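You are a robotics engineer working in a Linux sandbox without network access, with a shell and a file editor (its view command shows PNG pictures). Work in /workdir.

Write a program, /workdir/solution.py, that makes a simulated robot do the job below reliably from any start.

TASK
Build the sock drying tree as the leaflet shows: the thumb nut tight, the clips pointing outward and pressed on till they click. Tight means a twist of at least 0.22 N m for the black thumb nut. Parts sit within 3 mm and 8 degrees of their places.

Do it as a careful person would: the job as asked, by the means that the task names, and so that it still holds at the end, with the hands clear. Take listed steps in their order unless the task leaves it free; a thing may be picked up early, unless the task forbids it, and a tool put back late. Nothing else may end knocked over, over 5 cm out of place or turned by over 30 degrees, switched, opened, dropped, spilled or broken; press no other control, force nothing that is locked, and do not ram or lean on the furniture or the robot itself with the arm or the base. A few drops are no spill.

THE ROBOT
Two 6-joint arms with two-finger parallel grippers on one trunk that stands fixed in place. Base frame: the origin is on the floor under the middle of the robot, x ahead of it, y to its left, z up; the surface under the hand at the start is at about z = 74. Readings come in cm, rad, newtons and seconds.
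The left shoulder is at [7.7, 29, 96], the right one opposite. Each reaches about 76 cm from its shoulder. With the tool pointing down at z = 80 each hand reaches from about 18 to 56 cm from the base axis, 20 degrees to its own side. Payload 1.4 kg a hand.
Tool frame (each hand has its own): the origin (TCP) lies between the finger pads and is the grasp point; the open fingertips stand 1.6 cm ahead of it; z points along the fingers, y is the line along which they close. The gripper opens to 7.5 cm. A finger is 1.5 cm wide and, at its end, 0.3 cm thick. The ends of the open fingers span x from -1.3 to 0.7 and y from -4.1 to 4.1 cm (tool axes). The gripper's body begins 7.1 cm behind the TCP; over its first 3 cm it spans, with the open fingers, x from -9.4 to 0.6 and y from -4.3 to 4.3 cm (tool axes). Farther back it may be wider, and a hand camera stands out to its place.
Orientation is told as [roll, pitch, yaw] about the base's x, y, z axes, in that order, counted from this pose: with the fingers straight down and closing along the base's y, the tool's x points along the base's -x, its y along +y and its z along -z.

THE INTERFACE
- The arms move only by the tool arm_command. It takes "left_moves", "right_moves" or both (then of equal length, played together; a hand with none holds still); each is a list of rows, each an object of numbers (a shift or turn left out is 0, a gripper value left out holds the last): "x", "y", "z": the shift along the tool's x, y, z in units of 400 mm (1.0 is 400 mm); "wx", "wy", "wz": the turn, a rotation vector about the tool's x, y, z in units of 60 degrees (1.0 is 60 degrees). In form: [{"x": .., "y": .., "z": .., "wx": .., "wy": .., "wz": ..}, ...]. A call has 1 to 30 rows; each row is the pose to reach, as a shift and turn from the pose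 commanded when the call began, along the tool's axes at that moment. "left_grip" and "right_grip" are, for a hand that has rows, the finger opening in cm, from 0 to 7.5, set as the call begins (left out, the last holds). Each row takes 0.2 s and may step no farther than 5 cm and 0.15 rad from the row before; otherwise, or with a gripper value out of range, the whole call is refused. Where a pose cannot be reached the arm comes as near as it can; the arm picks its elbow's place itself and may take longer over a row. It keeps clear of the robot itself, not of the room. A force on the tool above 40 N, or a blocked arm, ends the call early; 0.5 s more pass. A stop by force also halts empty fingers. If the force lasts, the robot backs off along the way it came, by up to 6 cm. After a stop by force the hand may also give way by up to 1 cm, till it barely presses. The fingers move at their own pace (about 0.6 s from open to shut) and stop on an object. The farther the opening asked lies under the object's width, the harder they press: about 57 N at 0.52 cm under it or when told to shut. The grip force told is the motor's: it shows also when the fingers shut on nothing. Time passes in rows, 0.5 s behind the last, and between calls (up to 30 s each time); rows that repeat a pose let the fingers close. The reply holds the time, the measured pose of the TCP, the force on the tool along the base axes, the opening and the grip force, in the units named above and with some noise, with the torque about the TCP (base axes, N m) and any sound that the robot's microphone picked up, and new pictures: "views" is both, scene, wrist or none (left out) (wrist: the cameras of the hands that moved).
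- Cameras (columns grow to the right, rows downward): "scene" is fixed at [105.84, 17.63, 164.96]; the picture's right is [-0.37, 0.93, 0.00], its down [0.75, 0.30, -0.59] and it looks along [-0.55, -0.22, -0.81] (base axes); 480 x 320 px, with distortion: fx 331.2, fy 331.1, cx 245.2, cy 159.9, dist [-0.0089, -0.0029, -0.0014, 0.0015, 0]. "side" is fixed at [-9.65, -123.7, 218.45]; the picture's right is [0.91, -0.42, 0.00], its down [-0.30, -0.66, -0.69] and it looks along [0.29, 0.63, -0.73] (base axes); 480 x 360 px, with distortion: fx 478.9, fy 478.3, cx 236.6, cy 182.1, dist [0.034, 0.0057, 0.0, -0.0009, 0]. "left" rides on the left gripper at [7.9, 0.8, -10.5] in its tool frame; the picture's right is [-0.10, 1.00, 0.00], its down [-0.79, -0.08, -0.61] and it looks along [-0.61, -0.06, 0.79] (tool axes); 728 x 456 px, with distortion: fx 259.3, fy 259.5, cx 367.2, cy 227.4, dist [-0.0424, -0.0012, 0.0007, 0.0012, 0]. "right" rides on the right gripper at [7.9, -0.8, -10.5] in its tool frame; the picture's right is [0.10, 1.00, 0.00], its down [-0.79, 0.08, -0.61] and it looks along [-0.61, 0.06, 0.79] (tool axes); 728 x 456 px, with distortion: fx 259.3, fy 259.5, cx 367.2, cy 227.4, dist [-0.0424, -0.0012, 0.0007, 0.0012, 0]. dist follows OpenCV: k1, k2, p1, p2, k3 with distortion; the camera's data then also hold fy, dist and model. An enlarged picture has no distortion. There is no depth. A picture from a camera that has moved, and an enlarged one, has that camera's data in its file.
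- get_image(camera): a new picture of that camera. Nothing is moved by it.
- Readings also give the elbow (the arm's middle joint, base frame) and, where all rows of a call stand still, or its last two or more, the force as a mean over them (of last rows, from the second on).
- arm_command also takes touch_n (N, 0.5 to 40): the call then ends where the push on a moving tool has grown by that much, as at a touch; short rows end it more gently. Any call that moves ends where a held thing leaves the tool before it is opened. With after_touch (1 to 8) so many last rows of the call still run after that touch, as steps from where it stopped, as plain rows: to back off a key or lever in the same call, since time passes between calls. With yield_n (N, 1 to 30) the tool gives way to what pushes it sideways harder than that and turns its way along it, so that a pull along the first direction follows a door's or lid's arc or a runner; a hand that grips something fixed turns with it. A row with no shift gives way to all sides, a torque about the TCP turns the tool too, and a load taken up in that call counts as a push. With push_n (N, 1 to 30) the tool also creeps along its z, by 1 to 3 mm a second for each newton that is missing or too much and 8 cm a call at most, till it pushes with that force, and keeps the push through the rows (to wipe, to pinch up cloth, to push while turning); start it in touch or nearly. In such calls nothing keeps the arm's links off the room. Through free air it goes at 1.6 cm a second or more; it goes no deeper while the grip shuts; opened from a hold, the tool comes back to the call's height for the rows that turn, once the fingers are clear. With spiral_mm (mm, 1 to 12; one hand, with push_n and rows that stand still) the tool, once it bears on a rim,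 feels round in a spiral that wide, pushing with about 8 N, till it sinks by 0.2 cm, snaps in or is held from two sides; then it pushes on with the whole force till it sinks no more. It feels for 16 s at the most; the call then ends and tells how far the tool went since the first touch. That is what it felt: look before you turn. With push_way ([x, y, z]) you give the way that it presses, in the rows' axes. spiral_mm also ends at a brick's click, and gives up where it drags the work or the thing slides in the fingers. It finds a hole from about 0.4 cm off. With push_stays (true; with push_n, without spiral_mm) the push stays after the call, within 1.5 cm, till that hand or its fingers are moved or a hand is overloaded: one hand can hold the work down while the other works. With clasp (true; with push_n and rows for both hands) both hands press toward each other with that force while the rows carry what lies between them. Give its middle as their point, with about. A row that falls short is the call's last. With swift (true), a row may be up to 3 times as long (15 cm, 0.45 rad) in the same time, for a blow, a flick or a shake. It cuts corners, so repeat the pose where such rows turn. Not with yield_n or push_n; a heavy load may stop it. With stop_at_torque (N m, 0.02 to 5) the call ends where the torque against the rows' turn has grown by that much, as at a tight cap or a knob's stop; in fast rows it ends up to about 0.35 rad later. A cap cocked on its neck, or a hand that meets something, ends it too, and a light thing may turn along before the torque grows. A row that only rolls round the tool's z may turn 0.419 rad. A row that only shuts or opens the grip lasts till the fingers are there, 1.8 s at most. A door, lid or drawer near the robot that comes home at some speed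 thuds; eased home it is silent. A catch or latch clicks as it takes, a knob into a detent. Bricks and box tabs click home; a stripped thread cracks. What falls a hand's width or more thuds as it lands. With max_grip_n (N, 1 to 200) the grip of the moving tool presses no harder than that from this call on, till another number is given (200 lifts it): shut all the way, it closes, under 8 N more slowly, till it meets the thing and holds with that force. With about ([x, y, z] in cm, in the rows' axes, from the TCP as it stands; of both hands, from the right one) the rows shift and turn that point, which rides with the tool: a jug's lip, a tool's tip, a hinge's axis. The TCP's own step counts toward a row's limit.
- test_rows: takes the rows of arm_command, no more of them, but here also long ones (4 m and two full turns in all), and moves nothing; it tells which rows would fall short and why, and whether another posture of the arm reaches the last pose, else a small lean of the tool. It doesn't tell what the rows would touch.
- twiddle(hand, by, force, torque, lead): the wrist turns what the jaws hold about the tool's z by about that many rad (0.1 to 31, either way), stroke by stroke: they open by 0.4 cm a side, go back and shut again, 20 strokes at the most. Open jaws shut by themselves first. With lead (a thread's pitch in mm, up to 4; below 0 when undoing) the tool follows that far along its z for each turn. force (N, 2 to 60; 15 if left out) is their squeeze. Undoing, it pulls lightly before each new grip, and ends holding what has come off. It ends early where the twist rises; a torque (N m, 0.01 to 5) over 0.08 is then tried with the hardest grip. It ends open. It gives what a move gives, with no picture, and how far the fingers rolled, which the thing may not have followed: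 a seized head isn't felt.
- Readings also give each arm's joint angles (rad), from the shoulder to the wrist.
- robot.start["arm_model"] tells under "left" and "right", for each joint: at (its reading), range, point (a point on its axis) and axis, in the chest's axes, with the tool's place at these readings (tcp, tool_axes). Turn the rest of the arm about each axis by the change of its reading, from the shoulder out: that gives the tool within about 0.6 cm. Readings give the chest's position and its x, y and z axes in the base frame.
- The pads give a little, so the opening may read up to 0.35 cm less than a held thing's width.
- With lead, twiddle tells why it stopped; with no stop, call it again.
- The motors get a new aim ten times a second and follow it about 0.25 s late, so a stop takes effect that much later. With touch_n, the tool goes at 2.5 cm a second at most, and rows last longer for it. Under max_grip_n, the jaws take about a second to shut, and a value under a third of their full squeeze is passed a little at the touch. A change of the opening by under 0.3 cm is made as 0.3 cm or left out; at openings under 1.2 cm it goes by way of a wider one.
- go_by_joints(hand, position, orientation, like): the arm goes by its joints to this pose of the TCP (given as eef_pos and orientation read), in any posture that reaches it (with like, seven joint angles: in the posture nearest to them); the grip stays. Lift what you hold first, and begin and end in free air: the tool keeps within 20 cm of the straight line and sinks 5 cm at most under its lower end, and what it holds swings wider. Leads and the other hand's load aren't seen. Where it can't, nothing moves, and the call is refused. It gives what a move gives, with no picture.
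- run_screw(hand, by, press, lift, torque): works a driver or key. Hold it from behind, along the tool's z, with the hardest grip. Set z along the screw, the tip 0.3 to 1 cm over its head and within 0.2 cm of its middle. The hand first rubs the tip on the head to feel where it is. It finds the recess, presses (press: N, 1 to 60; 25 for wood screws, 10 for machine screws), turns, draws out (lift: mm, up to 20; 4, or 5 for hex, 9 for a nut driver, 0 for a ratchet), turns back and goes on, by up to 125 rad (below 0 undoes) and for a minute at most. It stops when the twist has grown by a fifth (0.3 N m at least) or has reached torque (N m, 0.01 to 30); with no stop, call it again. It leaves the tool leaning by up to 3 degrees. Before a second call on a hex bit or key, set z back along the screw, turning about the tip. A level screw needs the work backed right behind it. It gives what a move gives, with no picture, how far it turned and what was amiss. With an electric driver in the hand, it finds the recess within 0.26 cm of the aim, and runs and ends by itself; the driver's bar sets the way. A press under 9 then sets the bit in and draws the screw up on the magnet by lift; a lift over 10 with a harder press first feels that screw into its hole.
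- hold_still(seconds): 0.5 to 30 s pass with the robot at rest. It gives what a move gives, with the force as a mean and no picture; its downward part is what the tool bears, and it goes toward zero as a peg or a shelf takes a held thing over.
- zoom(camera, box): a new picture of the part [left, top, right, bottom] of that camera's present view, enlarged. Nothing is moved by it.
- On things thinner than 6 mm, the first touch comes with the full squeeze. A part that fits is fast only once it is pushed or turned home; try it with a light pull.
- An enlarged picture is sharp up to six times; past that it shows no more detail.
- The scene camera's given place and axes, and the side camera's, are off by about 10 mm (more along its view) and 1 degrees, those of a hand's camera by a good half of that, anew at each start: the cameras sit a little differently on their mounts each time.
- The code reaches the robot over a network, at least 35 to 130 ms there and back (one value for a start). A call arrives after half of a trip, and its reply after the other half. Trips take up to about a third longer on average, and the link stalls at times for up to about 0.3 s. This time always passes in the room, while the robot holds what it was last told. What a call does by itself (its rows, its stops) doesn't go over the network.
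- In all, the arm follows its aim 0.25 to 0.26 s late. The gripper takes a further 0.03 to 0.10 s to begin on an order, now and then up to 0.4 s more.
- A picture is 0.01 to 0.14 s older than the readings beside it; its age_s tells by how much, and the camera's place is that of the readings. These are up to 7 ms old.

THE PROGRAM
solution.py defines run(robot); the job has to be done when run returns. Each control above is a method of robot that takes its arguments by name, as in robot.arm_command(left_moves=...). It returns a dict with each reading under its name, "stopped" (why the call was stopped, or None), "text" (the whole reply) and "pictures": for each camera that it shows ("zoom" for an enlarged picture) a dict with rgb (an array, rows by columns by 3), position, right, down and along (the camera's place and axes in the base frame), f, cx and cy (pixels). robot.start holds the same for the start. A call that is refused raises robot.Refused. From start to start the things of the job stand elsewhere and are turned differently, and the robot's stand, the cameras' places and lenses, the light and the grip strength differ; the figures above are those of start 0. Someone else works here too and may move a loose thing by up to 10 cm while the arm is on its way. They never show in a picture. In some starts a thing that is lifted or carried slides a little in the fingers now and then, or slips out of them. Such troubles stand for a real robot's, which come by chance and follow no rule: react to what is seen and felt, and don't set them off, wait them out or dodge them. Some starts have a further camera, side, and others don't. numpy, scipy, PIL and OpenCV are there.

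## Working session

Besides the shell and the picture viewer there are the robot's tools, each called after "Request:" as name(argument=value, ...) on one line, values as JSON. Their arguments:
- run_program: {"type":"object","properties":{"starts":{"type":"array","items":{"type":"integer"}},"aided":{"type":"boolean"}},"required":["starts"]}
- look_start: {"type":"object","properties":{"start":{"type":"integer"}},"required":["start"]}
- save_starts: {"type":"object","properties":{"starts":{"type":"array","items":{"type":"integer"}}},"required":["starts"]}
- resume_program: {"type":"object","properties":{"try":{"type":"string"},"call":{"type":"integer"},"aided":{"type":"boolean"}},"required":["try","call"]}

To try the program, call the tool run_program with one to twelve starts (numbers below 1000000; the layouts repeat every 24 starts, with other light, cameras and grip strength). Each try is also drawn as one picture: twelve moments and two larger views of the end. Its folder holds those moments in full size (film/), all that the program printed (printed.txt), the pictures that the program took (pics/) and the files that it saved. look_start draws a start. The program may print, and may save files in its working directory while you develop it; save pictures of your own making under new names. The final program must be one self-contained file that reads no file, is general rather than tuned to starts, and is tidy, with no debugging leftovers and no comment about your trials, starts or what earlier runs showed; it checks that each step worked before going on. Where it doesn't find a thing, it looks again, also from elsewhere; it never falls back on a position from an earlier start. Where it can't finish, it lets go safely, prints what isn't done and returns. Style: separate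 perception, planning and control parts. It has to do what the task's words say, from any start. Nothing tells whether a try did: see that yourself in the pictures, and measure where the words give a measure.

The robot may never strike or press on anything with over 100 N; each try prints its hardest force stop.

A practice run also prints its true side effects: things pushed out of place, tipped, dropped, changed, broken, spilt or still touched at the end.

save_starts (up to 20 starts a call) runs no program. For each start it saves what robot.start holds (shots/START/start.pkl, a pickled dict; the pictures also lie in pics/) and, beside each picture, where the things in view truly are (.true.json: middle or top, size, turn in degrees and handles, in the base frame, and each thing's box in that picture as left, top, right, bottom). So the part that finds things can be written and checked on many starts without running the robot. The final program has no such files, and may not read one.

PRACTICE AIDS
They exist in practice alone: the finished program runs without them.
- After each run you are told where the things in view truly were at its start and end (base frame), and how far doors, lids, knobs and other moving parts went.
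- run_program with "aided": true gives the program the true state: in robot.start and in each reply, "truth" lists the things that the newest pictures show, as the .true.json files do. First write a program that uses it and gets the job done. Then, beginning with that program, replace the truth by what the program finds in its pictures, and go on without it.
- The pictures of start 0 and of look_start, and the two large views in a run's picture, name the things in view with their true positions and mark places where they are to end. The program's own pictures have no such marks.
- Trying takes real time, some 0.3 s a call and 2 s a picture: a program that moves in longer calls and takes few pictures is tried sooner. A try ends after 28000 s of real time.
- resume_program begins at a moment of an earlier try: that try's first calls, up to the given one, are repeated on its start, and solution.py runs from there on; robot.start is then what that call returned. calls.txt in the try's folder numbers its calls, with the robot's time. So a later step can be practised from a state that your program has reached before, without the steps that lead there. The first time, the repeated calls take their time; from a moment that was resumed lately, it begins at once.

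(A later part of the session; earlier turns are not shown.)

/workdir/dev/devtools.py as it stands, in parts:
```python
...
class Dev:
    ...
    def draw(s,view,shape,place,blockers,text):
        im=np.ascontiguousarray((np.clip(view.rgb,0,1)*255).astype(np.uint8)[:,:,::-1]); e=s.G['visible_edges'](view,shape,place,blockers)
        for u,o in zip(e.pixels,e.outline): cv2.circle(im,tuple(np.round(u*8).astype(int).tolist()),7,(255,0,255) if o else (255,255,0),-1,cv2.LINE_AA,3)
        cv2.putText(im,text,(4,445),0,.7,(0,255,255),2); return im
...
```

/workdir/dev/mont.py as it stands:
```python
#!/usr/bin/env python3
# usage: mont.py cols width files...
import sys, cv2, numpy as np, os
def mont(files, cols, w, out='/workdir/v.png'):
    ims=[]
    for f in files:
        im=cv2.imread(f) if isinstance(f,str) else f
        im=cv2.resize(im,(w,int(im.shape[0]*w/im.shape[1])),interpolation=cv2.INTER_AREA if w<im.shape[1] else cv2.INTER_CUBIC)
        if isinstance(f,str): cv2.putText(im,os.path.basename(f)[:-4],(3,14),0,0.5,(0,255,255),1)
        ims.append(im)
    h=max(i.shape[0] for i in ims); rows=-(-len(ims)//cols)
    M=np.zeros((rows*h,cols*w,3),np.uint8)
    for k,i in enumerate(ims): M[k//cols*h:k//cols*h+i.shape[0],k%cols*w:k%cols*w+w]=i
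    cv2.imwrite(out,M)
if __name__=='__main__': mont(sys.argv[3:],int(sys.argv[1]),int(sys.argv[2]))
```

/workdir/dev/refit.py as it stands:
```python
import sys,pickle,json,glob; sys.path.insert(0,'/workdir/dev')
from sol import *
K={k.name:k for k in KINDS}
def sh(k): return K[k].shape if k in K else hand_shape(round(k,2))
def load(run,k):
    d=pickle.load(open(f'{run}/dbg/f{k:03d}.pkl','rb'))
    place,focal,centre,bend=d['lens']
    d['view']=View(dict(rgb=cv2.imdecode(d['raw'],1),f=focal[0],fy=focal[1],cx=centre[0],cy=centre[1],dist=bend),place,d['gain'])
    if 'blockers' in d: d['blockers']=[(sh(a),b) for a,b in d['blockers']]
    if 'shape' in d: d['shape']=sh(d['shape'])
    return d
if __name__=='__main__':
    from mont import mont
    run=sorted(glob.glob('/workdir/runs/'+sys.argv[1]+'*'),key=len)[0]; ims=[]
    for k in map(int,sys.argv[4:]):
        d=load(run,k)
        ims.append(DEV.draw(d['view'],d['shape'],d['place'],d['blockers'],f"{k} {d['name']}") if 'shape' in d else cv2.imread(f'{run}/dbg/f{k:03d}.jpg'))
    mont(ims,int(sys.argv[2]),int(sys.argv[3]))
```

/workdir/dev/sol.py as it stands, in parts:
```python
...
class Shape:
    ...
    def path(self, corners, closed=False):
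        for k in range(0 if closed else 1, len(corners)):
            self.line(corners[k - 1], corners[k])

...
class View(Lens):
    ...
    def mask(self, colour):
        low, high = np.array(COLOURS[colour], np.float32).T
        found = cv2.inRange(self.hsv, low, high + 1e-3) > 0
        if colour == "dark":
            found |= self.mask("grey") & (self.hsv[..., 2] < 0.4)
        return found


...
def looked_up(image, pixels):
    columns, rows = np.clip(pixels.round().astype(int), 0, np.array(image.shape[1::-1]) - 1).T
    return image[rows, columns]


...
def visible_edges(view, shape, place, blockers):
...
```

View /workdir/v.png

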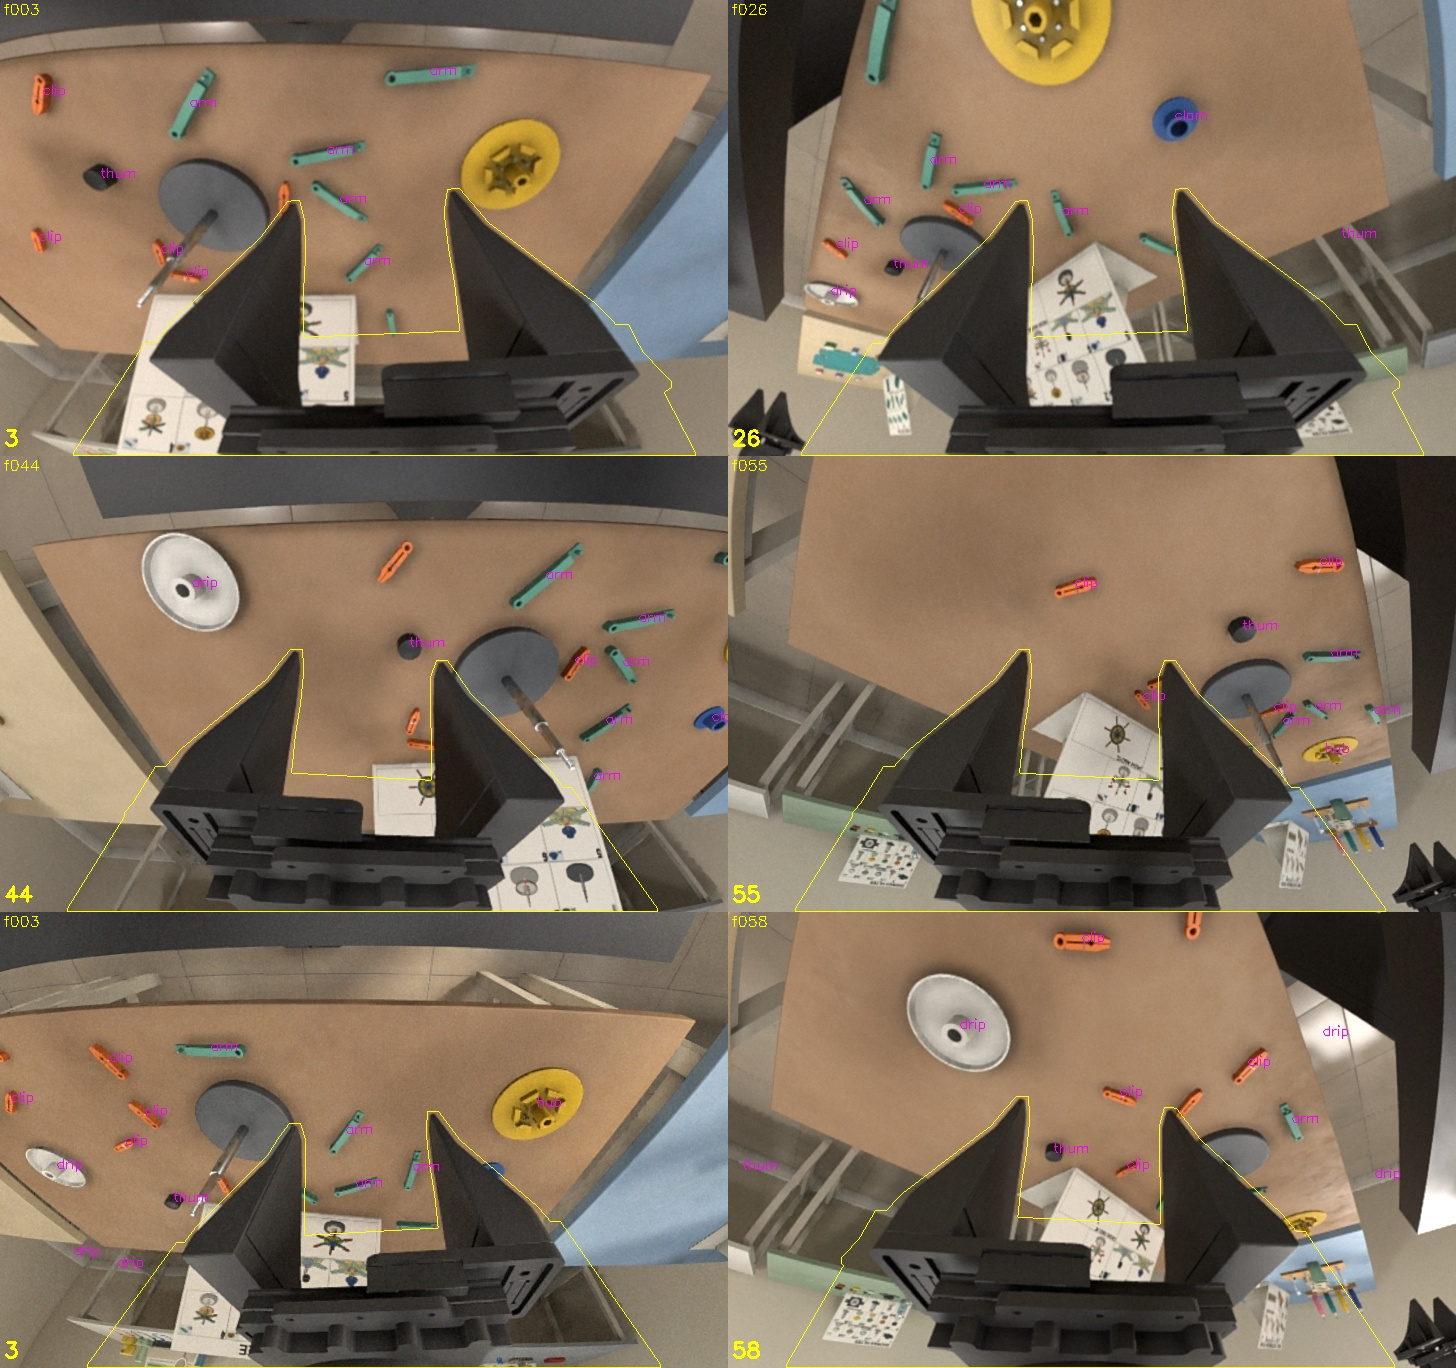

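```bash
cd /workdir && awk '$1>=512 && $1<=540' runs/024_start2/dbg/log.txt | grep -E "fit|##" | cut -c1-220; echo; awk '$1>=350 && $1<=356' runs/024_start2/dbg/log.txt | grep -E "fit|##" | cut -c1-220; echo;  awk '$1>=650 && $1<=671' runs/024_start5/dbg/log.txt | grep -E "fit|##" | cut -c1-220; echo; awk '$1>=128 && $1<=135' runs/024_start3/dbg/log.txt | grep -E "fit|##" | cut -c1-220; echo; awk '$1>=490 && $1<=499' runs/024_start10/dbg/log.txt | grep -E "fit|##" | cut -c1-220
```

```text
 514 fit 257 clamp collar OK seen 47.5 out 0.98 det 0.91 col 0.87 at [ 55.32 -20.16  73.69] yaw -1.0 tilt 0.5 d [-2.99  2.5  -3.18] [0.09 0.54 0.16]
 518 ## gripped 2.89 of 3.0
 520 fit 258 held clamp collar BAD seen 38.4 out 0.98 det 0.90 col 0.53 at [ 55.37 -20.29  77.02] yaw -1.1 tilt 0.2 d [-1.05  0.25 -1.72] [-0.09 -0.08  0.03]
 520 fit 259 held swung clamp collar BAD seen 38.4 out 0.98 det 0.90 col 0.53 at [ 55.38 -20.29  77.01] yaw -1.1 tilt 0.2 d [-0.94  0.29 -1.88] [-0.1  -0.07  0.03]
 520 ## TROUBLE the clamp collar doesn't show in the right hand ['build', 'advance', 'take', 'check_load']
 520 ## checkpoint 520 sim 970 real 969
 521 ## put down clamp collar [ 54.  -21.   74.6] 0.0
 524 fit 261 held clamp collar BAD seen 38.4 out 1.00 det 0.90 col 0.50 at [ 53.75 -20.87  77.1 ] yaw -0.1 tilt 0.4 d [-1.05 -0.29 -1.73] [-0.09 -0.1   0.02]
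 524 fit 262 held swung clamp collar BAD seen 38.4 out 0.99 det 0.90 col 0.51 at [ 53.76 -20.86  77.08] yaw -0.1 tilt 0.3 d [-0.94 -0.25 -1.87] [-0.09 -0.14  0.05]
 529 fit 263 clamp collar OK seen 47.4 out 0.97 det 0.91 col 0.92 at [ 53.98 -21.06  73.89] yaw 0.1 tilt 0.1 d [-0.41 -0.54 -1.1 ] [-0.02  0.1  -0.  ]
 529 ## checkpoint 529 sim 982 real 980
 529 ## grasp clamp collar right [ 54.02 -21.05  74.6 ] cost 0.374 pitch 10.0 skew 0.0
 532 fit 265 clamp collar OK seen 47.5 out 0.97 det 0.91 col 0.89 at [ 53.97 -20.97  73.96] yaw 0.1 tilt 0.1 d [-0.56  0.81 -0.41] [0.03 0.05 0.04]
 536 ## gripped 2.89 of 3.0
 538 fit 266 held clamp collar BAD seen 37.9 out 0.99 det 0.90 col 0.52 at [ 53.82 -21.04  76.89] yaw 0.3 tilt 0.7 d [-0.7  -0.01 -1.61] [-0.1  -0.14  0.03]
 538 fit 267 held swung clamp collar BAD seen 37.8 out 0.99 det 0.90 col 0.51 at [ 53.83 -21.03  76.87] yaw 0.3 tilt 0.6 d [-0.57  0.04 -1.77] [-0.09 -0.18  0.07]
 538 ## TROUBLE the clamp collar doesn't show in the right hand ['build', 'advance', 'take', 'check_load']
 538 ## checkpoint 538 sim 1000 real 993
 539 ## put down clamp collar [ 54.  -21.   74.6] 0.0

 351 fit 182 hub OK seen 98.4 out 1.00 det 0.98 col 1.00 at [35.9  -3.98 85.95] yaw -37.7 tilt 0.1 d [ 0.81  0.17 -0.33] [-0.02 -0.01  0.09]
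 352 fit 183 held arm OK seen 13.1 out 0.97 det 0.96 col 0.94 at [37.29 -5.13 88.34] yaw -38.0 tilt 0.4 d [-0.45  0.66  0.06] [ 0.48 -0.12  0.  ]
 352 ## offset [-0.07 -0.02  1.77] [ 0.44  0.08 -0.29] True
 354 fit 184 hub OK seen 98.1 out 0.98 det 0.96 col 1.00 at [35.89 -3.94 85.98] yaw -39.1 tilt 0.1 d [ 0.39  0.55 -0.01] [-0.1  -0.03 -1.41]
 355 fit 185 held arm BAD seen 1.6 out 1.00 det 0.92 col 0.89 at [37.21 -5.07 86.69] yaw -37.5 tilt 0.5 d [-0.27  0.2  -0.23] [0.07 0.15 0.05]
 355 fit 186 held swung arm BAD seen 2.0 out 0.93 det 0.88 col 0.60 at [37.19 -5.11 87.12] yaw -37.2 tilt 3.0 d [-0.53 -0.15  4.11] [2.13 1.93 0.36]
 355 ## TROUBLE the arm doesn't show in the left hand ['build', 'advance', 'mount', 'pass_gate', 'height_over', 'check_load']
 355 ## checkpoint 355 sim 627 real 608
 356 ## put down arm [57.   9.  74.7] 0.0

 650 fit 333 arm OK seen 41.8 out 0.97 det 0.96 col 0.98 at [ 46.69 -24.    73.86] yaw 0.4 tilt 0.3 d [-1.08 -1.55 -1.43] [-0.1   0.26  0.1 ]
 656 ## gripped 1.11 of 1.16
 658 fit 334 held arm OK seen 22.6 out 0.91 det 0.93 col 1.00 at [ 46.65 -23.98  77.33] yaw -0.0 tilt 0.5 d [-0.72  0.59 -0.48] [ 0.33 -0.2  -0.22]
 658 ## mount arm right [35.27 -1.23 86.56] 88.842 strain 0.127
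 660 fit 335 hub OK seen 86.7 out 1.00 det 0.96 col 0.97 at [35.27 -2.93 86.03] yaw -31.0 tilt 1.5 d [0.54 1.98 0.77] [ 0.94 -0.04  0.17]
 661 fit 336 held arm OK seen 22.7 out 0.96 det 0.95 col 0.81 at [35.35 -1.27 93.06] yaw 88.5 tilt 0.2 d [-0.02 -0.51  0.08] [ 0.08 -0.2  -0.2 ]
 666 fit 337 hub OK seen 78.6 out 1.00 det 0.97 col 0.79 at [35.29 -3.07 86.01] yaw -31.0 tilt 1.6 d [ 0.66 -0.05  0.47] [ 0.32 -0.12  0.03]
 667 fit 338 held arm OK seen 15.5 out 0.95 det 0.95 col 0.68 at [35.2  -1.28 88.23] yaw 88.9 tilt 3.0 d [-0.46 -0.57  0.19] [-0.02  1.73 -0.19]
 667 ## offset [-0.06  0.11  1.62] [ 1.89  0.34 -0.15] True
 669 fit 339 hub OK seen 77.1 out 1.00 det 0.98 col 0.76 at [35.25 -3.07 85.97] yaw -30.5 tilt 1.0 d [ 0.09  0.02 -0.02] [-0.51 -0.32  0.52]
 670 fit 340 held arm BAD seen 11.0 out 0.92 det 0.93 col 0.53 at [35.32 -1.17 87.  ] yaw 89.7 tilt 1.0 d [0.34 0.07 0.29] [-0.41  1.21  0.37]
 670 fit 341 held swung arm BAD seen 11.3 out 0.89 det 0.90 col 0.55 at [35.32 -1.34 87.22] yaw 89.6 tilt 1.0 d [ 0.31 -1.58  2.55] [-1.41  1.61  0.28]
 670 ## TROUBLE the arm doesn't show in the right hand ['build', 'advance', 'mount', 'pass_gate', 'height_over', 'check_load']
 670 ## checkpoint 670 sim 1402 real 1450
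 671 ## put down arm [ 51.  -24.   74.7] 0.0

 132 ## gripped 1.25 of 1.25
 134 fit 83 held clip BAD seen 19.0 out 0.90 det 0.92 col 0.55 at [18.12  4.16 77.54] yaw 48.1 tilt 0.2 d [ 0.06 -1.04 -0.39] [ 0.39 -0.    1.11]
 134 fit 84 held swung clip BAD seen 21.9 out 0.97 det 0.96 col 0.58 at [18.2   4.18 77.36] yaw 48.5 tilt 7.1 d [ 0.87 -0.76 -2.17] [ 4.41 -5.55  1.58]
 134 ## TROUBLE the clip doesn't show in the left hand ['build', 'set_up_stand', 'take', 'check_load']
 134 ## checkpoint 134 sim 166 real 173
 135 ## put down clip [24.  51.  74.6] 120.0

 491 fit 241 hub OK seen 56.7 out 0.96 det 0.98 col 0.97 at [35.88 -3.12 86.02] yaw -30.9 tilt 0.3 d [0.37 0.17 0.06] [ 0.01 -0.03  0.01]
 492 fit 242 held clamp collar OK seen 37.5 out 0.99 det 0.92 col 0.79 at [35.88 -3.1  90.69] yaw 59.0 tilt 0.4 d [-0.23 -0.24 -0.31] [-0.12 -0.17  0.04]
 492 ## offset [0.03 0.03 2.68] [ 0.02 -0.07 -0.18] True
 494 fit 243 hub OK seen 54.0 out 0.97 det 0.98 col 1.00 at [35.89 -3.15 86.01] yaw -30.9 tilt 0.3 d [ 0.26 -0.25  0.03] [-0.02 -0.01 -0.01]
 495 fit 244 held clamp collar OK seen 37.5 out 0.99 det 0.92 col 0.71 at [35.83 -3.12 89.16] yaw 59.4 tilt 0.4 d [-0.23 -0.25 -0.31] [-0.15 -0.15  0.05]
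 495 ## offset [-0.    0.07  1.15] [0.06 0.03 0.22] True
 497 fit 245 hub OK seen 57.3 out 0.97 det 0.98 col 0.94 at [35.86 -3.17 86.02] yaw -31.0 tilt 0.4 d [-0.14 -0.3   0.05] [-0.03  0.09 -0.2 ]
 498 fit 246 held clamp collar BAD seen 32.9 out 1.00 det 0.91 col 0.58 at [35.83 -3.15 88.02] yaw 59.6 tilt 0.3 d [-0.22 -0.24 -0.31] [-0.15 -0.16  0.05]
 498 fit 247 held swung clamp collar BAD seen 32.9 out 1.00 det 0.91 col 0.58 at [35.83 -3.15 88.02] yaw 59.6 tilt 0.3 d [-0.21 -0.23 -0.33] [-0.16 -0.17  0.05]
 498 ## TROUBLE the clamp collar doesn't show in the right hand ['build', 'advance', 'mount', 'lower_home', 'height_over', 'check_load']
 498 ## checkpoint 498 sim 916 real 958
 499 ## put down clamp collar [ 33.  -30.   74.6] 20.0
```

```bash
cd /workdir && cat > /tmp/a.py <<'E'
import sys; sys.path.insert(0,'/workdir/dev')
from refit import *
from mont import mont
ims=[]
for run,k in (('024_start2',258),('024_start2',185),('024_start5',340),('024_start3',83),('024_start10',246),('024_start2',183)):
    d=load('/workdir/runs/'+run,k); v=d['view']
    ims.append(DEV.draw(v,d['shape'],d['place'],d['blockers'],f"{run} {k} {d['name']}"))
    e=visible_edges(v,d['shape'],d['place'],d['blockers'])
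    p=(e.pixels-5*e.normals)[e.outline]; hsv=looked_up(v.hsv,p); m=looked_up(v.mask(d['shape'].colour),p)
    print(run,k,d['name'],m.mean(), 'bad hsv pct',np.percentile(hsv[~m],[10,50,90],axis=0).round(2).tolist() if (~m).any() else None,'good',np.percentile(hsv[m],[10,50,90],axis=0).round(2).tolist())
mont(ims,3,600)
E
python3 /tmp/a.py
```

```text
024_start2 258 held clamp collar 0.5470085470085471 bad hsv pct [[220.21, 0.28, 0.19], [222.12, 0.38, 0.37], [226.72, 0.4, 0.45]] good [[217.57, 0.44, 0.28], [219.5, 0.51, 0.34], [221.39, 0.54, 0.57]]
024_start2 185 held arm 0.8888888888888888 bad hsv pct [[129.49, 0.11, 0.53], [129.49, 0.11, 0.53], [129.49, 0.11, 0.53]] good [[133.95, 0.24, 0.37], [141.75, 0.26, 0.41], [150.5, 0.3, 0.49]]
024_start5 340 held arm 0.5256410256410257 bad hsv pct [[157.42, 0.12, 0.59], [160.75, 0.15, 0.67], [164.2, 0.16, 0.71]] good [[127.62, 0.26, 0.23], [146.86, 0.31, 0.31], [157.4, 0.41, 0.33]]
024_start3 83 held clip 0.5686274509803921 bad hsv pct [[16.62, 0.56, 0.3], [17.58, 0.6, 0.52], [19.86, 0.62, 0.55]] good [[17.74, 0.62, 0.28], [18.59, 0.64, 0.42], [21.1, 0.77, 0.62]]
024_start10 246 held clamp collar 0.6153846153846154 bad hsv pct [[218.05, 0.08, 0.19], [223.7, 0.21, 0.32], [231.95, 0.37, 0.37]] good [[217.87, 0.43, 0.32], [219.16, 0.53, 0.48], [220.78, 0.58, 0.66]]
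024_start2 183 held arm 0.9175257731958762 bad hsv pct [[117.32, 0.03, 0.38], [156.56, 0.16, 0.48], [197.57, 0.22, 0.59]] good [[137.54, 0.21, 0.35], [155.29, 0.28, 0.49], [159.53, 0.34, 0.61]]
```

View /workdir/v.png

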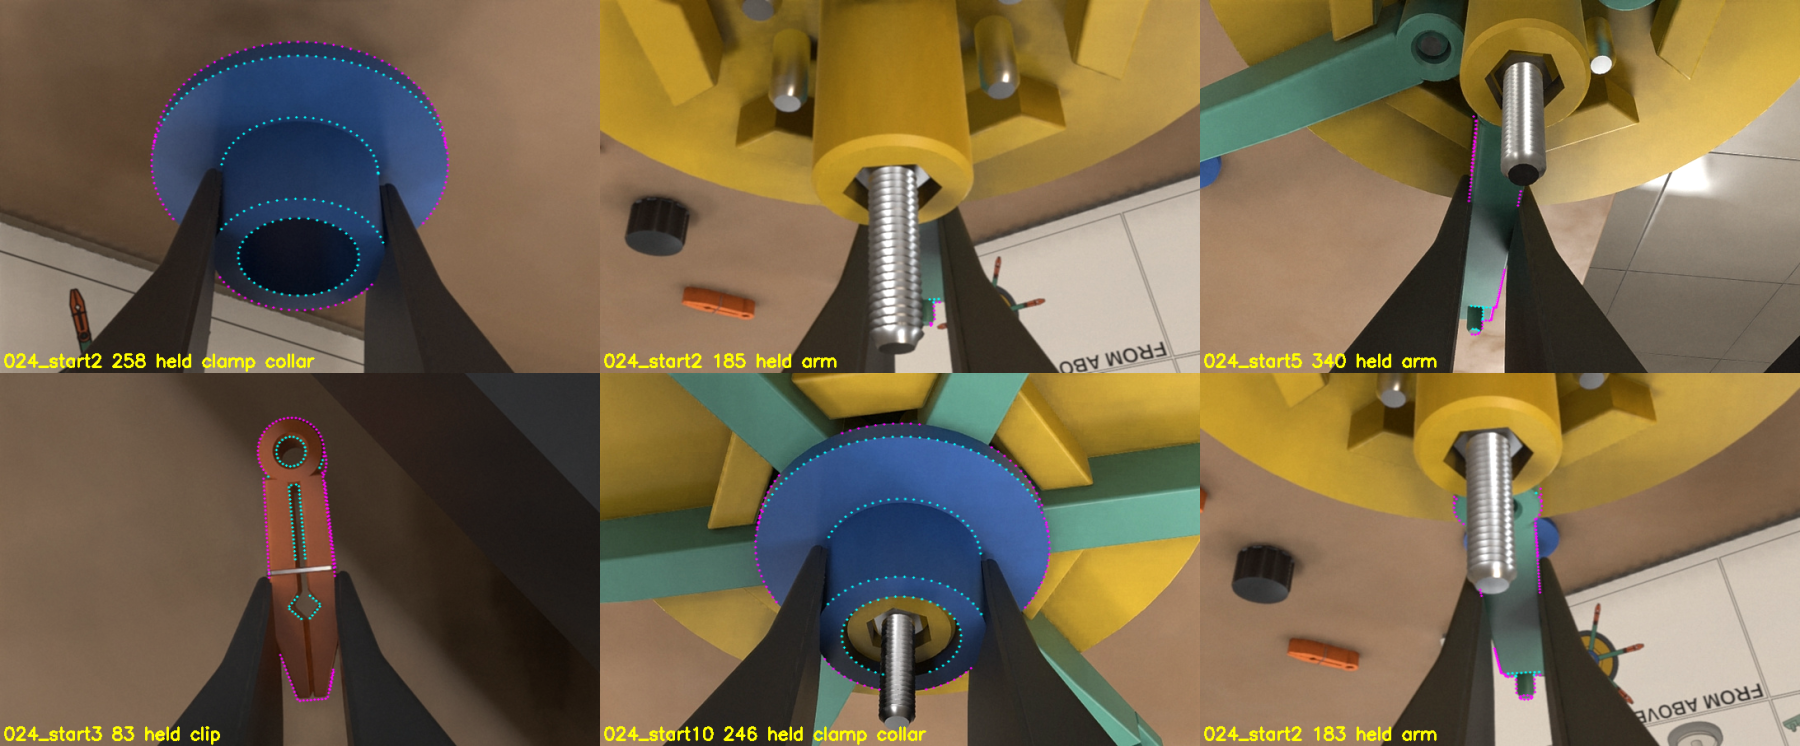

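```bash
cd /workdir && cat > dev/stat.py <<'E'
import sys,glob,re,numpy as np,collections
S=collections.defaultdict(list)
for d in glob.glob('/workdir/runs/'+sys.argv[1]+'*'):
    for l in open(d+'/dbg/log.txt'):
        m=re.match(r'\s*(\d+) fit (\d+) (.*) (OK|BAD) seen (\S+) out (\S+) det (\S+) col (\S+)',l)
        if m: S[m[3]].append([m[4]=='OK']+[float(m[k]) for k in (5,6,7,8)])
for k in sorted(S):
    a=np.array(S[k]); ok=a[a[:,0]>0]
    print(f'{k:26s} n {len(a):4d} bad {int((a[:,0]==0).sum()):3d}',*([f'{n} '+str(np.percentile(ok[:,c],[1,10,50]).round(2)) for n,c in (('out',2),('det',3),('col',4))] if len(ok) else []))
E
mv dev/stat.py dev/fitstat.py; python3 dev/fitstat.py 024
```

```text
arm                        n  364 bad  10 out [0.7  0.87 0.98] det [0.67 0.88 0.97] col [0.66 0.86 0.99]
arm moved                  n    3 bad   0 out [0.88 0.9  0.98] det [0.9  0.91 0.95] col [0.97 0.98 1.  ]
clamp collar               n   95 bad   1 out [0.6  0.96 0.97] det [0.57 0.89 0.91] col [0.64 0.77 0.93]
clip                       n  166 bad   6 out [0.76 0.88 0.97] det [0.77 0.89 0.96] col [0.75 0.93 0.98]
clip moved                 n    5 bad   4 out [0.85 0.85 0.85] det [0.85 0.85 0.85] col [0.96 0.96 0.96]
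drip collar                n   51 bad   0 out [0.62 0.74 0.9 ] det [0.52 0.63 0.94] col [0.69 0.74 1.  ]
drip collar moved          n    3 bad   2 out [0.99 0.99 0.99] det [0.95 0.95 0.95] col [1. 1. 1.]
fingers                    n   48 bad   4 out [0.86 0.99 0.99] det [0.86 0.99 0.99] col [0.68 0.7  0.82]
held arm                   n  231 bad   8 out [0.78 0.91 0.97] det [0.76 0.91 0.96] col [0.72 0.88 0.99]
held clamp collar          n   44 bad  14 out [0.97 0.99 1.  ] det [0.9  0.91 0.93] col [0.64 0.67 0.8 ]
held clip                  n  165 bad   2 out [0.88 0.97 0.99] det [0.86 0.92 0.98] col [0.63 0.68 0.93]
held drip collar           n  147 bad   0 out [0.82 0.89 0.95] det [0.89 0.91 0.95] col [0.95 0.98 1.  ]
held hub                   n  708 bad   3 out [0.9  0.92 0.96] det [0.61 0.64 0.67] col [0.92 0.94 0.98]
held swung arm             n   11 bad   8 out [0.87 0.88 0.91] det [0.82 0.83 0.89] col [0.98 0.98 0.98]
held swung clamp collar    n   14 bad  14
held swung clip            n    4 bad   1 out [0.91 0.93 0.99] det [0.91 0.92 0.97] col [0.62 0.65 0.78]
held swung drip collar     n    7 bad   0 out [0.82 0.82 0.83] det [0.91 0.91 0.92] col [1. 1. 1.]
held swung hub             n    3 bad   0 out [0.97 0.97 0.97] det [0.62 0.62 0.62] col [1. 1. 1.]
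held thumb nut             n   15 bad   0 out [0.99 0.99 1.  ] det [0.97 0.97 0.99] col [0.8  0.86 0.97]
hub                        n  286 bad   1 out [0.85 0.92 0.97] det [0.63 0.67 0.96] col [0.75 0.9  0.99]
hub moved                  n    2 bad   2
new arm                    n   98 bad   7 out [0.57 0.73 0.98] det [0.54 0.77 0.97] col [0.63 0.74 0.98]
new clamp collar           n   20 bad   4 out [0.62 0.66 0.97] det [0.62 0.66 0.9 ] col [0.72 0.84 0.94]
new clip                   n  111 bad  19 out [0.6  0.71 0.96] det [0.59 0.76 0.94] col [0.74 0.87 0.98]
new drip collar            n   53 bad  37 out [0.62 0.62 0.68] det [0.44 0.5  0.8 ] col [0.68 0.69 0.71]
new hub                    n   20 bad   6 out [0.87 0.91 0.96] det [0.68 0.77 0.95] col [0.84 0.88 1.  ]
new stand                  n   15 bad   3 out [0.57 0.65 0.92] det [0.53 0.68 0.86] col [0.97 0.98 1.  ]
new thumb nut              n  102 bad  87 out [0.64 0.84 0.98] det [0.6  0.85 0.98] col [0.76 0.81 0.99]
stand                      n  849 bad   8 out [0.73 0.85 0.98] det [0.65 0.81 0.96] col [0.77 0.9  1.  ]
stand moved                n    4 bad   2 out [0.7  0.72 0.78] det [0.7  0.72 0.8 ] col [0.73 0.76 0.86]
thumb nut                  n   89 bad   0 out [0.88 0.93 0.99] det [0.89 0.93 0.98] col [0.68 0.77 0.9 ]
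```

```bash
cd /workdir && cat > /tmp/b.py <<'E'
import sys,re,collections,random; sys.path.insert(0,'/workdir/dev')
from refit import *
H=collections.defaultdict(list); T=[]
random.seed(0)
for run in glob.glob('/workdir/runs/024*'):
    by=collections.defaultdict(list)
    for l in open(run+'/dbg/log.txt'):
        m=re.match(r'\s*(\d+) fit (\d+) (.*) (OK|BAD) seen (\S+) out (\S+) det (\S+) col (\S+)',l)
        if m and float(m[6])>0.85 and float(m[7])>0.8 and 'fing' not in m[3]: by[m[3].replace('held ','').replace('new ','').replace(' moved','').replace('swung ','')].append(int(m[2]))
    for name,ks in by.items():
        for k in random.sample(ks,min(8,len(ks))):
            d=load(run,k); v=d['view']; e=visible_edges(v,d['shape'],d['place'],d['blockers'])
            H[name].append(looked_up(v.hsv,(e.pixels-5*e.normals)[e.outline]))
            if d['place'][2,3]<74.6 and name in('arm','clip','clamp collar'): T.append(looked_up(v.hsv,(e.pixels+8*e.normals)[e.outline]))
H['around']=T
for n,L in H.items():
    a=np.vstack(L); print(f'{n:13s}',*[c+' '+str(np.percentile(a[:,i],[2,10,50,90,98]).round(2)) for i,c in enumerate('hsv')]); print('   worst medians s',np.sort([np.median(x[:,1]) for x in L])[[0,1,2,-3,-2,-1]],'v',np.sort([np.median(x[:,2]) for x in L])[[0,1,2,-3,-2,-1]])
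E
python3 /tmp/b.py
```

```text
stand         h [ 16.89  28.2  188.72 234.32 295.52] s [0.   0.01 0.03 0.07 0.2 ] v [0.23 0.31 0.39 0.48 0.56]
   worst medians s [0.01 0.01 0.01 0.06 0.06 0.08] v [0.29 0.3  0.31 0.49 0.5  0.58]
arm           h [ 78.58 120.98 154.68 159.65 161.71] s [0.2  0.23 0.32 0.37 0.38] v [0.22 0.28 0.53 0.68 0.73]
   worst medians s [0.25 0.27 0.27 0.36 0.36 0.36] v [0.28 0.29 0.29 0.7  0.71 0.74]
clip          h [17.7  19.11 20.56 21.92 23.14] s [0.54 0.65 0.74 0.81 0.84] v [0.36 0.48 0.74 0.99 1.09]
   worst medians s [0.62 0.63 0.67 0.8  0.8  0.81] v [0.49 0.5  0.51 0.94 0.95 1.1 ]
clamp collar  h [216.86 217.83 219.47 223.29 227.92] s [0.3  0.42 0.53 0.6  0.63] v [0.21 0.28 0.53 0.7  0.77]
   worst medians s [0.41 0.41 0.41 0.6  0.62 0.63] v [0.31 0.31 0.33 0.7  0.7  0.73]
thumb nut     h [  9.19  18.96  29.52 163.87 341.46] s [0.01 0.02 0.1  0.34 0.41] v [0.07 0.13 0.21 0.3  0.36]
   worst medians s [0.02 0.03 0.03 0.17 0.17 0.19] v [0.1  0.11 0.12 0.3  0.33 0.35]
hub           h [39.89 41.62 43.8  45.24 47.28] s [0.54 0.64 0.74 0.79 0.84] v [0.41 0.61 0.79 0.96 1.05]
   worst medians s [0.67 0.68 0.69 0.77 0.78 0.84] v [0.59 0.64 0.64 0.99 1.   1.09]
drip collar   h [27.94 31.11 37.01 44.83 51.64] s [0.03 0.06 0.09 0.12 0.25] v [0.41 0.59 0.87 1.03 1.16]
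   worst medians s [0.04 0.04 0.05 0.11 0.12 0.12] v [0.64 0.65 0.69 1.04 1.05 1.21]
around        h [22.28 24.34 27.38 30.12 32.06] s [0.28 0.34 0.39 0.44 0.49] v [0.29 0.36 0.5  0.64 0.72]
   worst medians s [0.25 0.26 0.26 0.48 0.48 0.51] v [0.24 0.27 0.3  0.72 0.73 0.76]
```

```bash
cd /workdir && grep -H "BAD" runs/024*/dbg/log.txt | grep -vE " new |held" | sed 's/runs.024_//; s/.dbg.log.txt//' | cut -c1-170; echo; grep -H "new drip collar OK\|new stand OK\|new thumb nut OK" runs/024*/dbg/log.txt | sed 's/runs.024_//; s/.dbg.log.txt//' | awk '{for(i=1;i<=NF;i++) if($i=="det" && $(i+1)<0.8) print}' | cut -c1-150
```

```text
start1: 569 fit 303 stand moved BAD seen 16.4 out 0.54 det 0.59 col 0.86 at [35.58 -2.93 74.01] yaw 57.8 tilt 0.2 d [ 3.14 -4.    0.02] [ 0.01 -0.02 -0.18]
start10:  88 fit 67 clip BAD seen 33.3 out 0.27 det 0.24 col 0.54 at [ 26.72 -63.42  73.95] yaw 73.8 tilt 0.1 d [ 0.95  3.44 -0.53] [ 0.03 -0.03 -0.11]
start10: 826 fit 306 clip BAD seen 32.9 out 0.16 det 0.17 col 0.49 at [ 26.29 -64.07  73.99] yaw 73.6 tilt 0.1 d [ 0.4   0.87 -0.05] [ 0.04 -0.03 -0.04]
start10: 826 fit 307 clip moved BAD seen 30.2 out 0.54 det 0.43 col 0.80 at [ 26.15 -63.47  74.  ] yaw 55.3 tilt 0.0 d [-0.99  6.87  0.05] [ -0.    -0.02 -18.26]
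start10:1230 fit 445 arm BAD seen 17.8 out 0.88 det 0.82 col 0.55 at [35.99 -2.04 87.34] yaw 88.3 tilt 7.0 d [ 0.59 -0.31  0.41] [ 0.25  0.56 -0.34]
start10:1233 fit 447 arm BAD seen 17.3 out 0.99 det 0.92 col 0.54 at [35.92 -2.04 87.36] yaw 88.7 tilt 7.3 d [-0.06 -0.28  0.61] [ 0.43  0.81 -0.01]
start10:1280 fit 459 arm BAD seen 16.6 out 0.93 det 0.87 col 0.49 at [35.97 -2.08 87.38] yaw 88.5 tilt 7.5 d [ 0.24 -0.41  0.46] [ 0.3   0.84 -0.07]
start10:1283 fit 461 arm BAD seen 16.2 out 0.95 det 0.89 col 0.46 at [35.91 -2.06 87.37] yaw 88.7 tilt 7.5 d [-0.31 -0.25  0.37] [0.25 0.82 0.14]
start10:1328 fit 473 arm BAD seen 17.3 out 0.83 det 0.78 col 0.45 at [35.98 -2.09 87.4 ] yaw 88.4 tilt 7.7 d [ 0.21 -0.22  0.2 ] [ 0.13  0.83 -0.28]
start10:1331 fit 475 arm BAD seen 16.6 out 0.94 det 0.88 col 0.42 at [35.97 -2.11 87.43] yaw 88.8 tilt 8.0 d [ 0.11 -0.4   0.47] [0.34 1.15 0.09]
start11:  67 fit 52 arm BAD seen 40.6 out 1.00 det 1.00 col 0.58 at [29.84  0.   73.98] yaw -2.1 tilt 0.0 d [ 0.06 -0.09 -0.21] [ 0.02 -0.03  0.04]
start11: 552 fit 264 clamp collar BAD seen 25.9 out 1.00 det 0.94 col 0.58 at [36.03 -3.25 88.05] yaw -47.2 tilt 0.4 d [ 0.12 -0.21 -0.1 ] [ 0.06  0.05 -0.01]
start12: 241 fit 130 stand BAD seen 18.2 out 1.00 det 0.95 col 0.53 at [35.27 -2.92 74.04] yaw 0.5 tilt 0.3 d [-1.85  2.04  0.45] [0.23 0.16 0.15]
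start12: 244 fit 132 stand BAD seen 17.8 out 0.75 det 0.73 col 0.57 at [35.23 -3.15 73.88] yaw 0.5 tilt 0.3 d [-2.3  -0.17 -1.2 ] [-0.07  0.29  0.08]
start12: 248 fit 134 stand BAD seen 17.8 out 0.83 det 0.82 col 0.48 at [35.2  -3.08 73.9 ] yaw 0.5 tilt 0.3 d [-2.62  0.44 -0.91] [-0.    0.31  0.12]
start12: 251 fit 136 stand BAD seen 19.2 out 1.00 det 0.90 col 0.52 at [35.34 -2.96 74.02] yaw 0.5 tilt 0.3 d [-1.2   1.68  0.26] [0.19 0.12 0.12]
start12: 259 fit 140 stand BAD seen 22.0 out 0.96 det 0.93 col 0.33 at [35.41 -2.95 74.03] yaw 0.5 tilt 0.4 d [-0.18  1.75  0.3 ] [ 0.32 -0.    0.09]
start12: 263 fit 142 stand BAD seen 36.8 out 0.66 det 0.78 col 0.21 at [35.39 -2.94 74.02] yaw 0.5 tilt 0.2 d [-0.34  1.82  0.25] [ 0.16 -0.01  0.17]
start12: 267 fit 144 stand BAD seen 50.0 out 0.88 det 0.87 col 0.50 at [35.34 -2.93 74.14] yaw 0.5 tilt 0.3 d [-0.91  1.92  1.5 ] [0.26 0.03 0.14]
start20:   5 fit 1 fingers BAD seen 20.8 out 0.99 det 0.99 col 0.50 at [23.71 21.3  98.42] yaw 111.5 tilt 179.0 d [-2.36 -1.97  5.35] [-0.61 -0.03  0.25]
start20:   7 fit 2 fingers BAD seen 20.9 out 0.91 det 0.91 col 0.47 at [23.75 21.33 98.46] yaw 82.4 tilt 178.9 d [-2.32 -1.92  5.75] [-0.47  0.29  0.  ]
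start20:  32 fit 25 clip BAD seen 30.5 out 0.55 det 0.69 col 0.84 at [ 38.28 -17.4   73.89] yaw 27.7 tilt 0.1 d [13.35 -8.06 -1.08] [-0.08 -0.1   0.33]
start20:  64 fit 50 fingers BAD seen 20.5 out 0.71 det 0.71 col 0.35 at [ 23.94 -21.42  98.82] yaw -90.4 tilt 179.4 d [-2.07  1.62  8.85] [-0.26 -0.62  0.2 ]
start20:  66 fit 51 fingers BAD seen 20.9 out 0.47 det 0.47 col 0.09 at [ 24.16 -21.57  97.95] yaw 108.2 tilt 179.6 d [0.13 0.5  0.08] [-0.18  0.06  0.04]
start20: 519 fit 280 hub moved BAD seen 130.8 out 0.42 det 0.42 col 0.18 at [39.41 33.8  73.83] yaw 10.0 tilt 0.3 d [18.08  0.16 -1.69] [-0.28  0.15 -0.6 ]
start20: 532 fit 283 hub BAD seen 128.7 out 0.18 det 0.24 col 0.73 at [41.06 33.19 74.12] yaw 8.7 tilt 0.4 d [27.85 -9.39  1.42] [ 0.12 -0.35 -1.67]
start20: 532 fit 284 hub moved BAD seen 123.0 out 0.25 det 0.26 col 0.94 at [40.17 38.51 74.04] yaw -14.3 tilt 0.2 d [18.93 43.77  0.61] [  0.12  -0.08 -24.69]
start3: 162 fit 94 drip collar moved BAD seen 71.0 out 0.41 det 0.54 col 1.00 at [ 21.59 -48.36  74.03] yaw -16.0 tilt 0.5 d [-7.07 -1.09  0.27] [ -0.36   0.26 -16.03]
start3: 323 fit 167 stand BAD seen 13.0 out 0.41 det 0.71 col 0.85 at [35.22 -3.44 73.87] yaw 15.0 tilt 0.5 d [-1.7  -1.1  -1.43] [-0.18  0.25  0.01]
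start3: 323 fit 168 stand moved BAD seen 11.8 out 0.40 det 0.51 col 0.95 at [35.07 -3.55 74.02] yaw 16.3 tilt 0.2 d [-3.19 -2.17  0.04] [-0.    0.01  1.32]
start7: 152 fit 99 clip BAD seen 32.9 out 0.03 det 0.06 col 0.00 at [ 25.09 -40.45  74.  ] yaw -121.0 tilt 0.0 d [-0.54 -2.34 -0.03] [-0.02  0.01 -1.02]
start7: 152 fit 100 clip moved BAD seen 32.9 out 0.04 det 0.06 col 0.00 at [ 25.09 -40.45  74.  ] yaw -121.0 tilt 0.0 d [-0.56 -2.4   0.02] [-0.01 -0.01 -0.99]
start9: 179 fit 96 drip collar moved BAD seen 72.6 out 0.14 det 0.31 col 0.89 at [ 49.74 -54.73  74.  ] yaw 8.3 tilt 0.3 d [ 7.04  2.83 -0.05] [-0.18  0.02  8.13]
start9: 738 fit 270 clip BAD seen 28.1 out 0.44 det 0.56 col 0.54 at [ 56.74 -43.35  74.21] yaw -11.1 tilt 0.7 d [4.76 3.19 2.07] [ 0.14 -0.7   0.5 ]
start9: 738 fit 271 clip moved BAD seen 28.2 out 0.95 det 0.96 col 0.51 at [ 57.05 -43.37  73.7 ] yaw -11.1 tilt 0.5 d [ 7.9   3.   -2.98] [0.09 0.46 0.42]
start9: 820 fit 301 clip BAD seen 28.3 out 0.66 det 0.59 col 0.34 at [ 56.53 -43.26  74.04] yaw -11.1 tilt 0.4 d [2.61 5.53 0.39] [ 0.32 -0.2   0.47]
start9: 820 fit 302 clip moved BAD seen 28.3 out 0.86 det 0.91 col 0.50 at [ 57.03 -43.32  73.72] yaw -10.9 tilt 0.4 d [ 7.58  4.86 -2.8 ] [0.08 0.43 0.61]
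start9: 972 fit 353 arm BAD seen 22.2 out 0.48 det 0.53 col 0.94 at [35.55 -0.52 87.05] yaw 82.2 tilt 2.2 d [-3.    4.44  3.21] [ 1.4  -0.28 -1.1 ]
start9: 978 fit 355 arm BAD seen 20.0 out 0.16 det 0.11 col 0.31 at [35.84 -0.96 86.73] yaw 83.0 tilt 0.8 d [-0.18  0.09  0.05] [-0.01 -0.09 -0.36]
start9: 987 fit 359 arm BAD seen 17.2 out 0.41 det 0.38 col 0.64 at [35.92 -0.97 86.7 ] yaw 77.6 tilt 1.4 d [ 0.56 -0.63 -0.65] [-0.48  0.08 -4.21]

start10:  86 fit 65 new drip collar OK seen 86.6 out 0.62 det 0.56 col 0.76 at [ 49.05 -66.45  74.01] yaw -0.0 tilt 0.1 d [0.14 2.41 0.09] [ 0.09 -0.0
start11:  33 fit 26 new drip collar OK seen 87.4 out 0.90 det 0.66 col 0.70 at [ 49.09 -43.02  73.95] yaw -0.0 tilt 0.1 d [-0.33  5.16 -0.46] [ 0.1  -
start12: 102 fit 81 new drip collar OK seen 86.0 out 0.67 det 0.57 col 0.81 at [ 46.2  -61.04  74.18] yaw -0.0 tilt 0.2 d [-0.49  2.95  1.79] [-0.18 -
start12: 133 fit 93 new thumb nut OK seen 4.7 out 0.77 det 0.77 col 0.83 at [91.65  0.68 74.11] yaw 0.0 tilt 0.1 d [234.16 -91.72   1.08] [-0.07 -0.09
start2:  31 fit 24 new drip collar OK seen 87.0 out 0.63 det 0.79 col 0.70 at [ 49.01 -60.92  74.06] yaw 0.0 tilt 0.1 d [-0.75  9.04  0.56] [-0.04  0.
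start2:  59 fit 44 new drip collar OK seen 87.4 out 0.62 det 0.43 col 1.00 at [ 47.01 -63.4   73.34] yaw 0.3 tilt 3.7 d [ 9.06 -8.64 -6.61] [3.25 1.78
start20:   9 fit 4 new drip collar OK seen 86.2 out 0.69 det 0.48 col 1.00 at [ 57.45 -37.13  75.85] yaw -0.5 tilt 2.3 d [-12.98  30.22  18.47] [ 0.26
start20:  28 fit 21 new stand OK seen 75.2 out 0.64 det 0.68 col 0.99 at [55.98 -7.13 73.61] yaw 0.9 tilt 0.8 d [ 3.65 -1.32 -3.89] [-0.79 -0.12  0.89
start3:  33 fit 25 new drip collar OK seen 84.4 out 0.66 det 0.76 col 0.69 at [ 22.11 -47.66  73.76] yaw 0.0 tilt 0.2 d [ 1.38  3.96 -2.44] [0.17 0.12
start5:  10 fit 5 new thumb nut OK seen 13.6 out 0.62 det 0.57 col 0.79 at [24.17 28.05 73.95] yaw -0.2 tilt 0.0 d [ 4.18  1.42 -0.48] [-0.03 -0.03 -0
start7:   9 fit 4 new drip collar OK seen 85.0 out 0.69 det 0.52 col 1.00 at [ 62.2  -37.98  75.31] yaw 0.5 tilt 1.6 d [-11.91  24.49  13.08] [1.6  0.
start7:  21 fit 15 new stand OK seen 73.8 out 0.56 det 0.51 col 0.98 at [51.72 -4.36 73.09] yaw 0.4 tilt 0.7 d [ 6.09 -2.52 -9.11] [-0.51  0.42  0.35]
start7:  30 fit 23 new stand OK seen 72.8 out 0.78 det 0.73 col 0.99 at [50.19 -4.78 74.45] yaw 2.2 tilt 1.8 d [-1.63  3.65  4.5 ] [-1.74  0.32  2.21]
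```

```bash
cd /workdir && cat > dev/show.py <<'E'
# usage: show.py cols width run:k run:k ...   (run = suffix such as 024_start2)
import sys; sys.path.insert(0,'/workdir/dev')
from refit import *
from mont import mont
ims=[]; run=None
for a in sys.argv[3:]:
    if ':' in a: run,a=a.split(':')
    k=int(a); d=load('/workdir/runs/'+run,k)
    ims.append(DEV.draw(d['view'],d['shape'],d['place'],d['blockers'],f"{run[4:]} {k} {d['name']}") if 'shape' in d else cv2.imread(f'/workdir/runs/{run}/dbg/f{k:03d}.jpg'))
mont(ims,int(sys.argv[1]),int(sys.argv[2]))
E
python3 dev/show.py 3 560 024_start20:1 50 51 024_start10:67 306 447 024_start12:142 024_start3:167 024_start9:355
```

```text
(no output)
```

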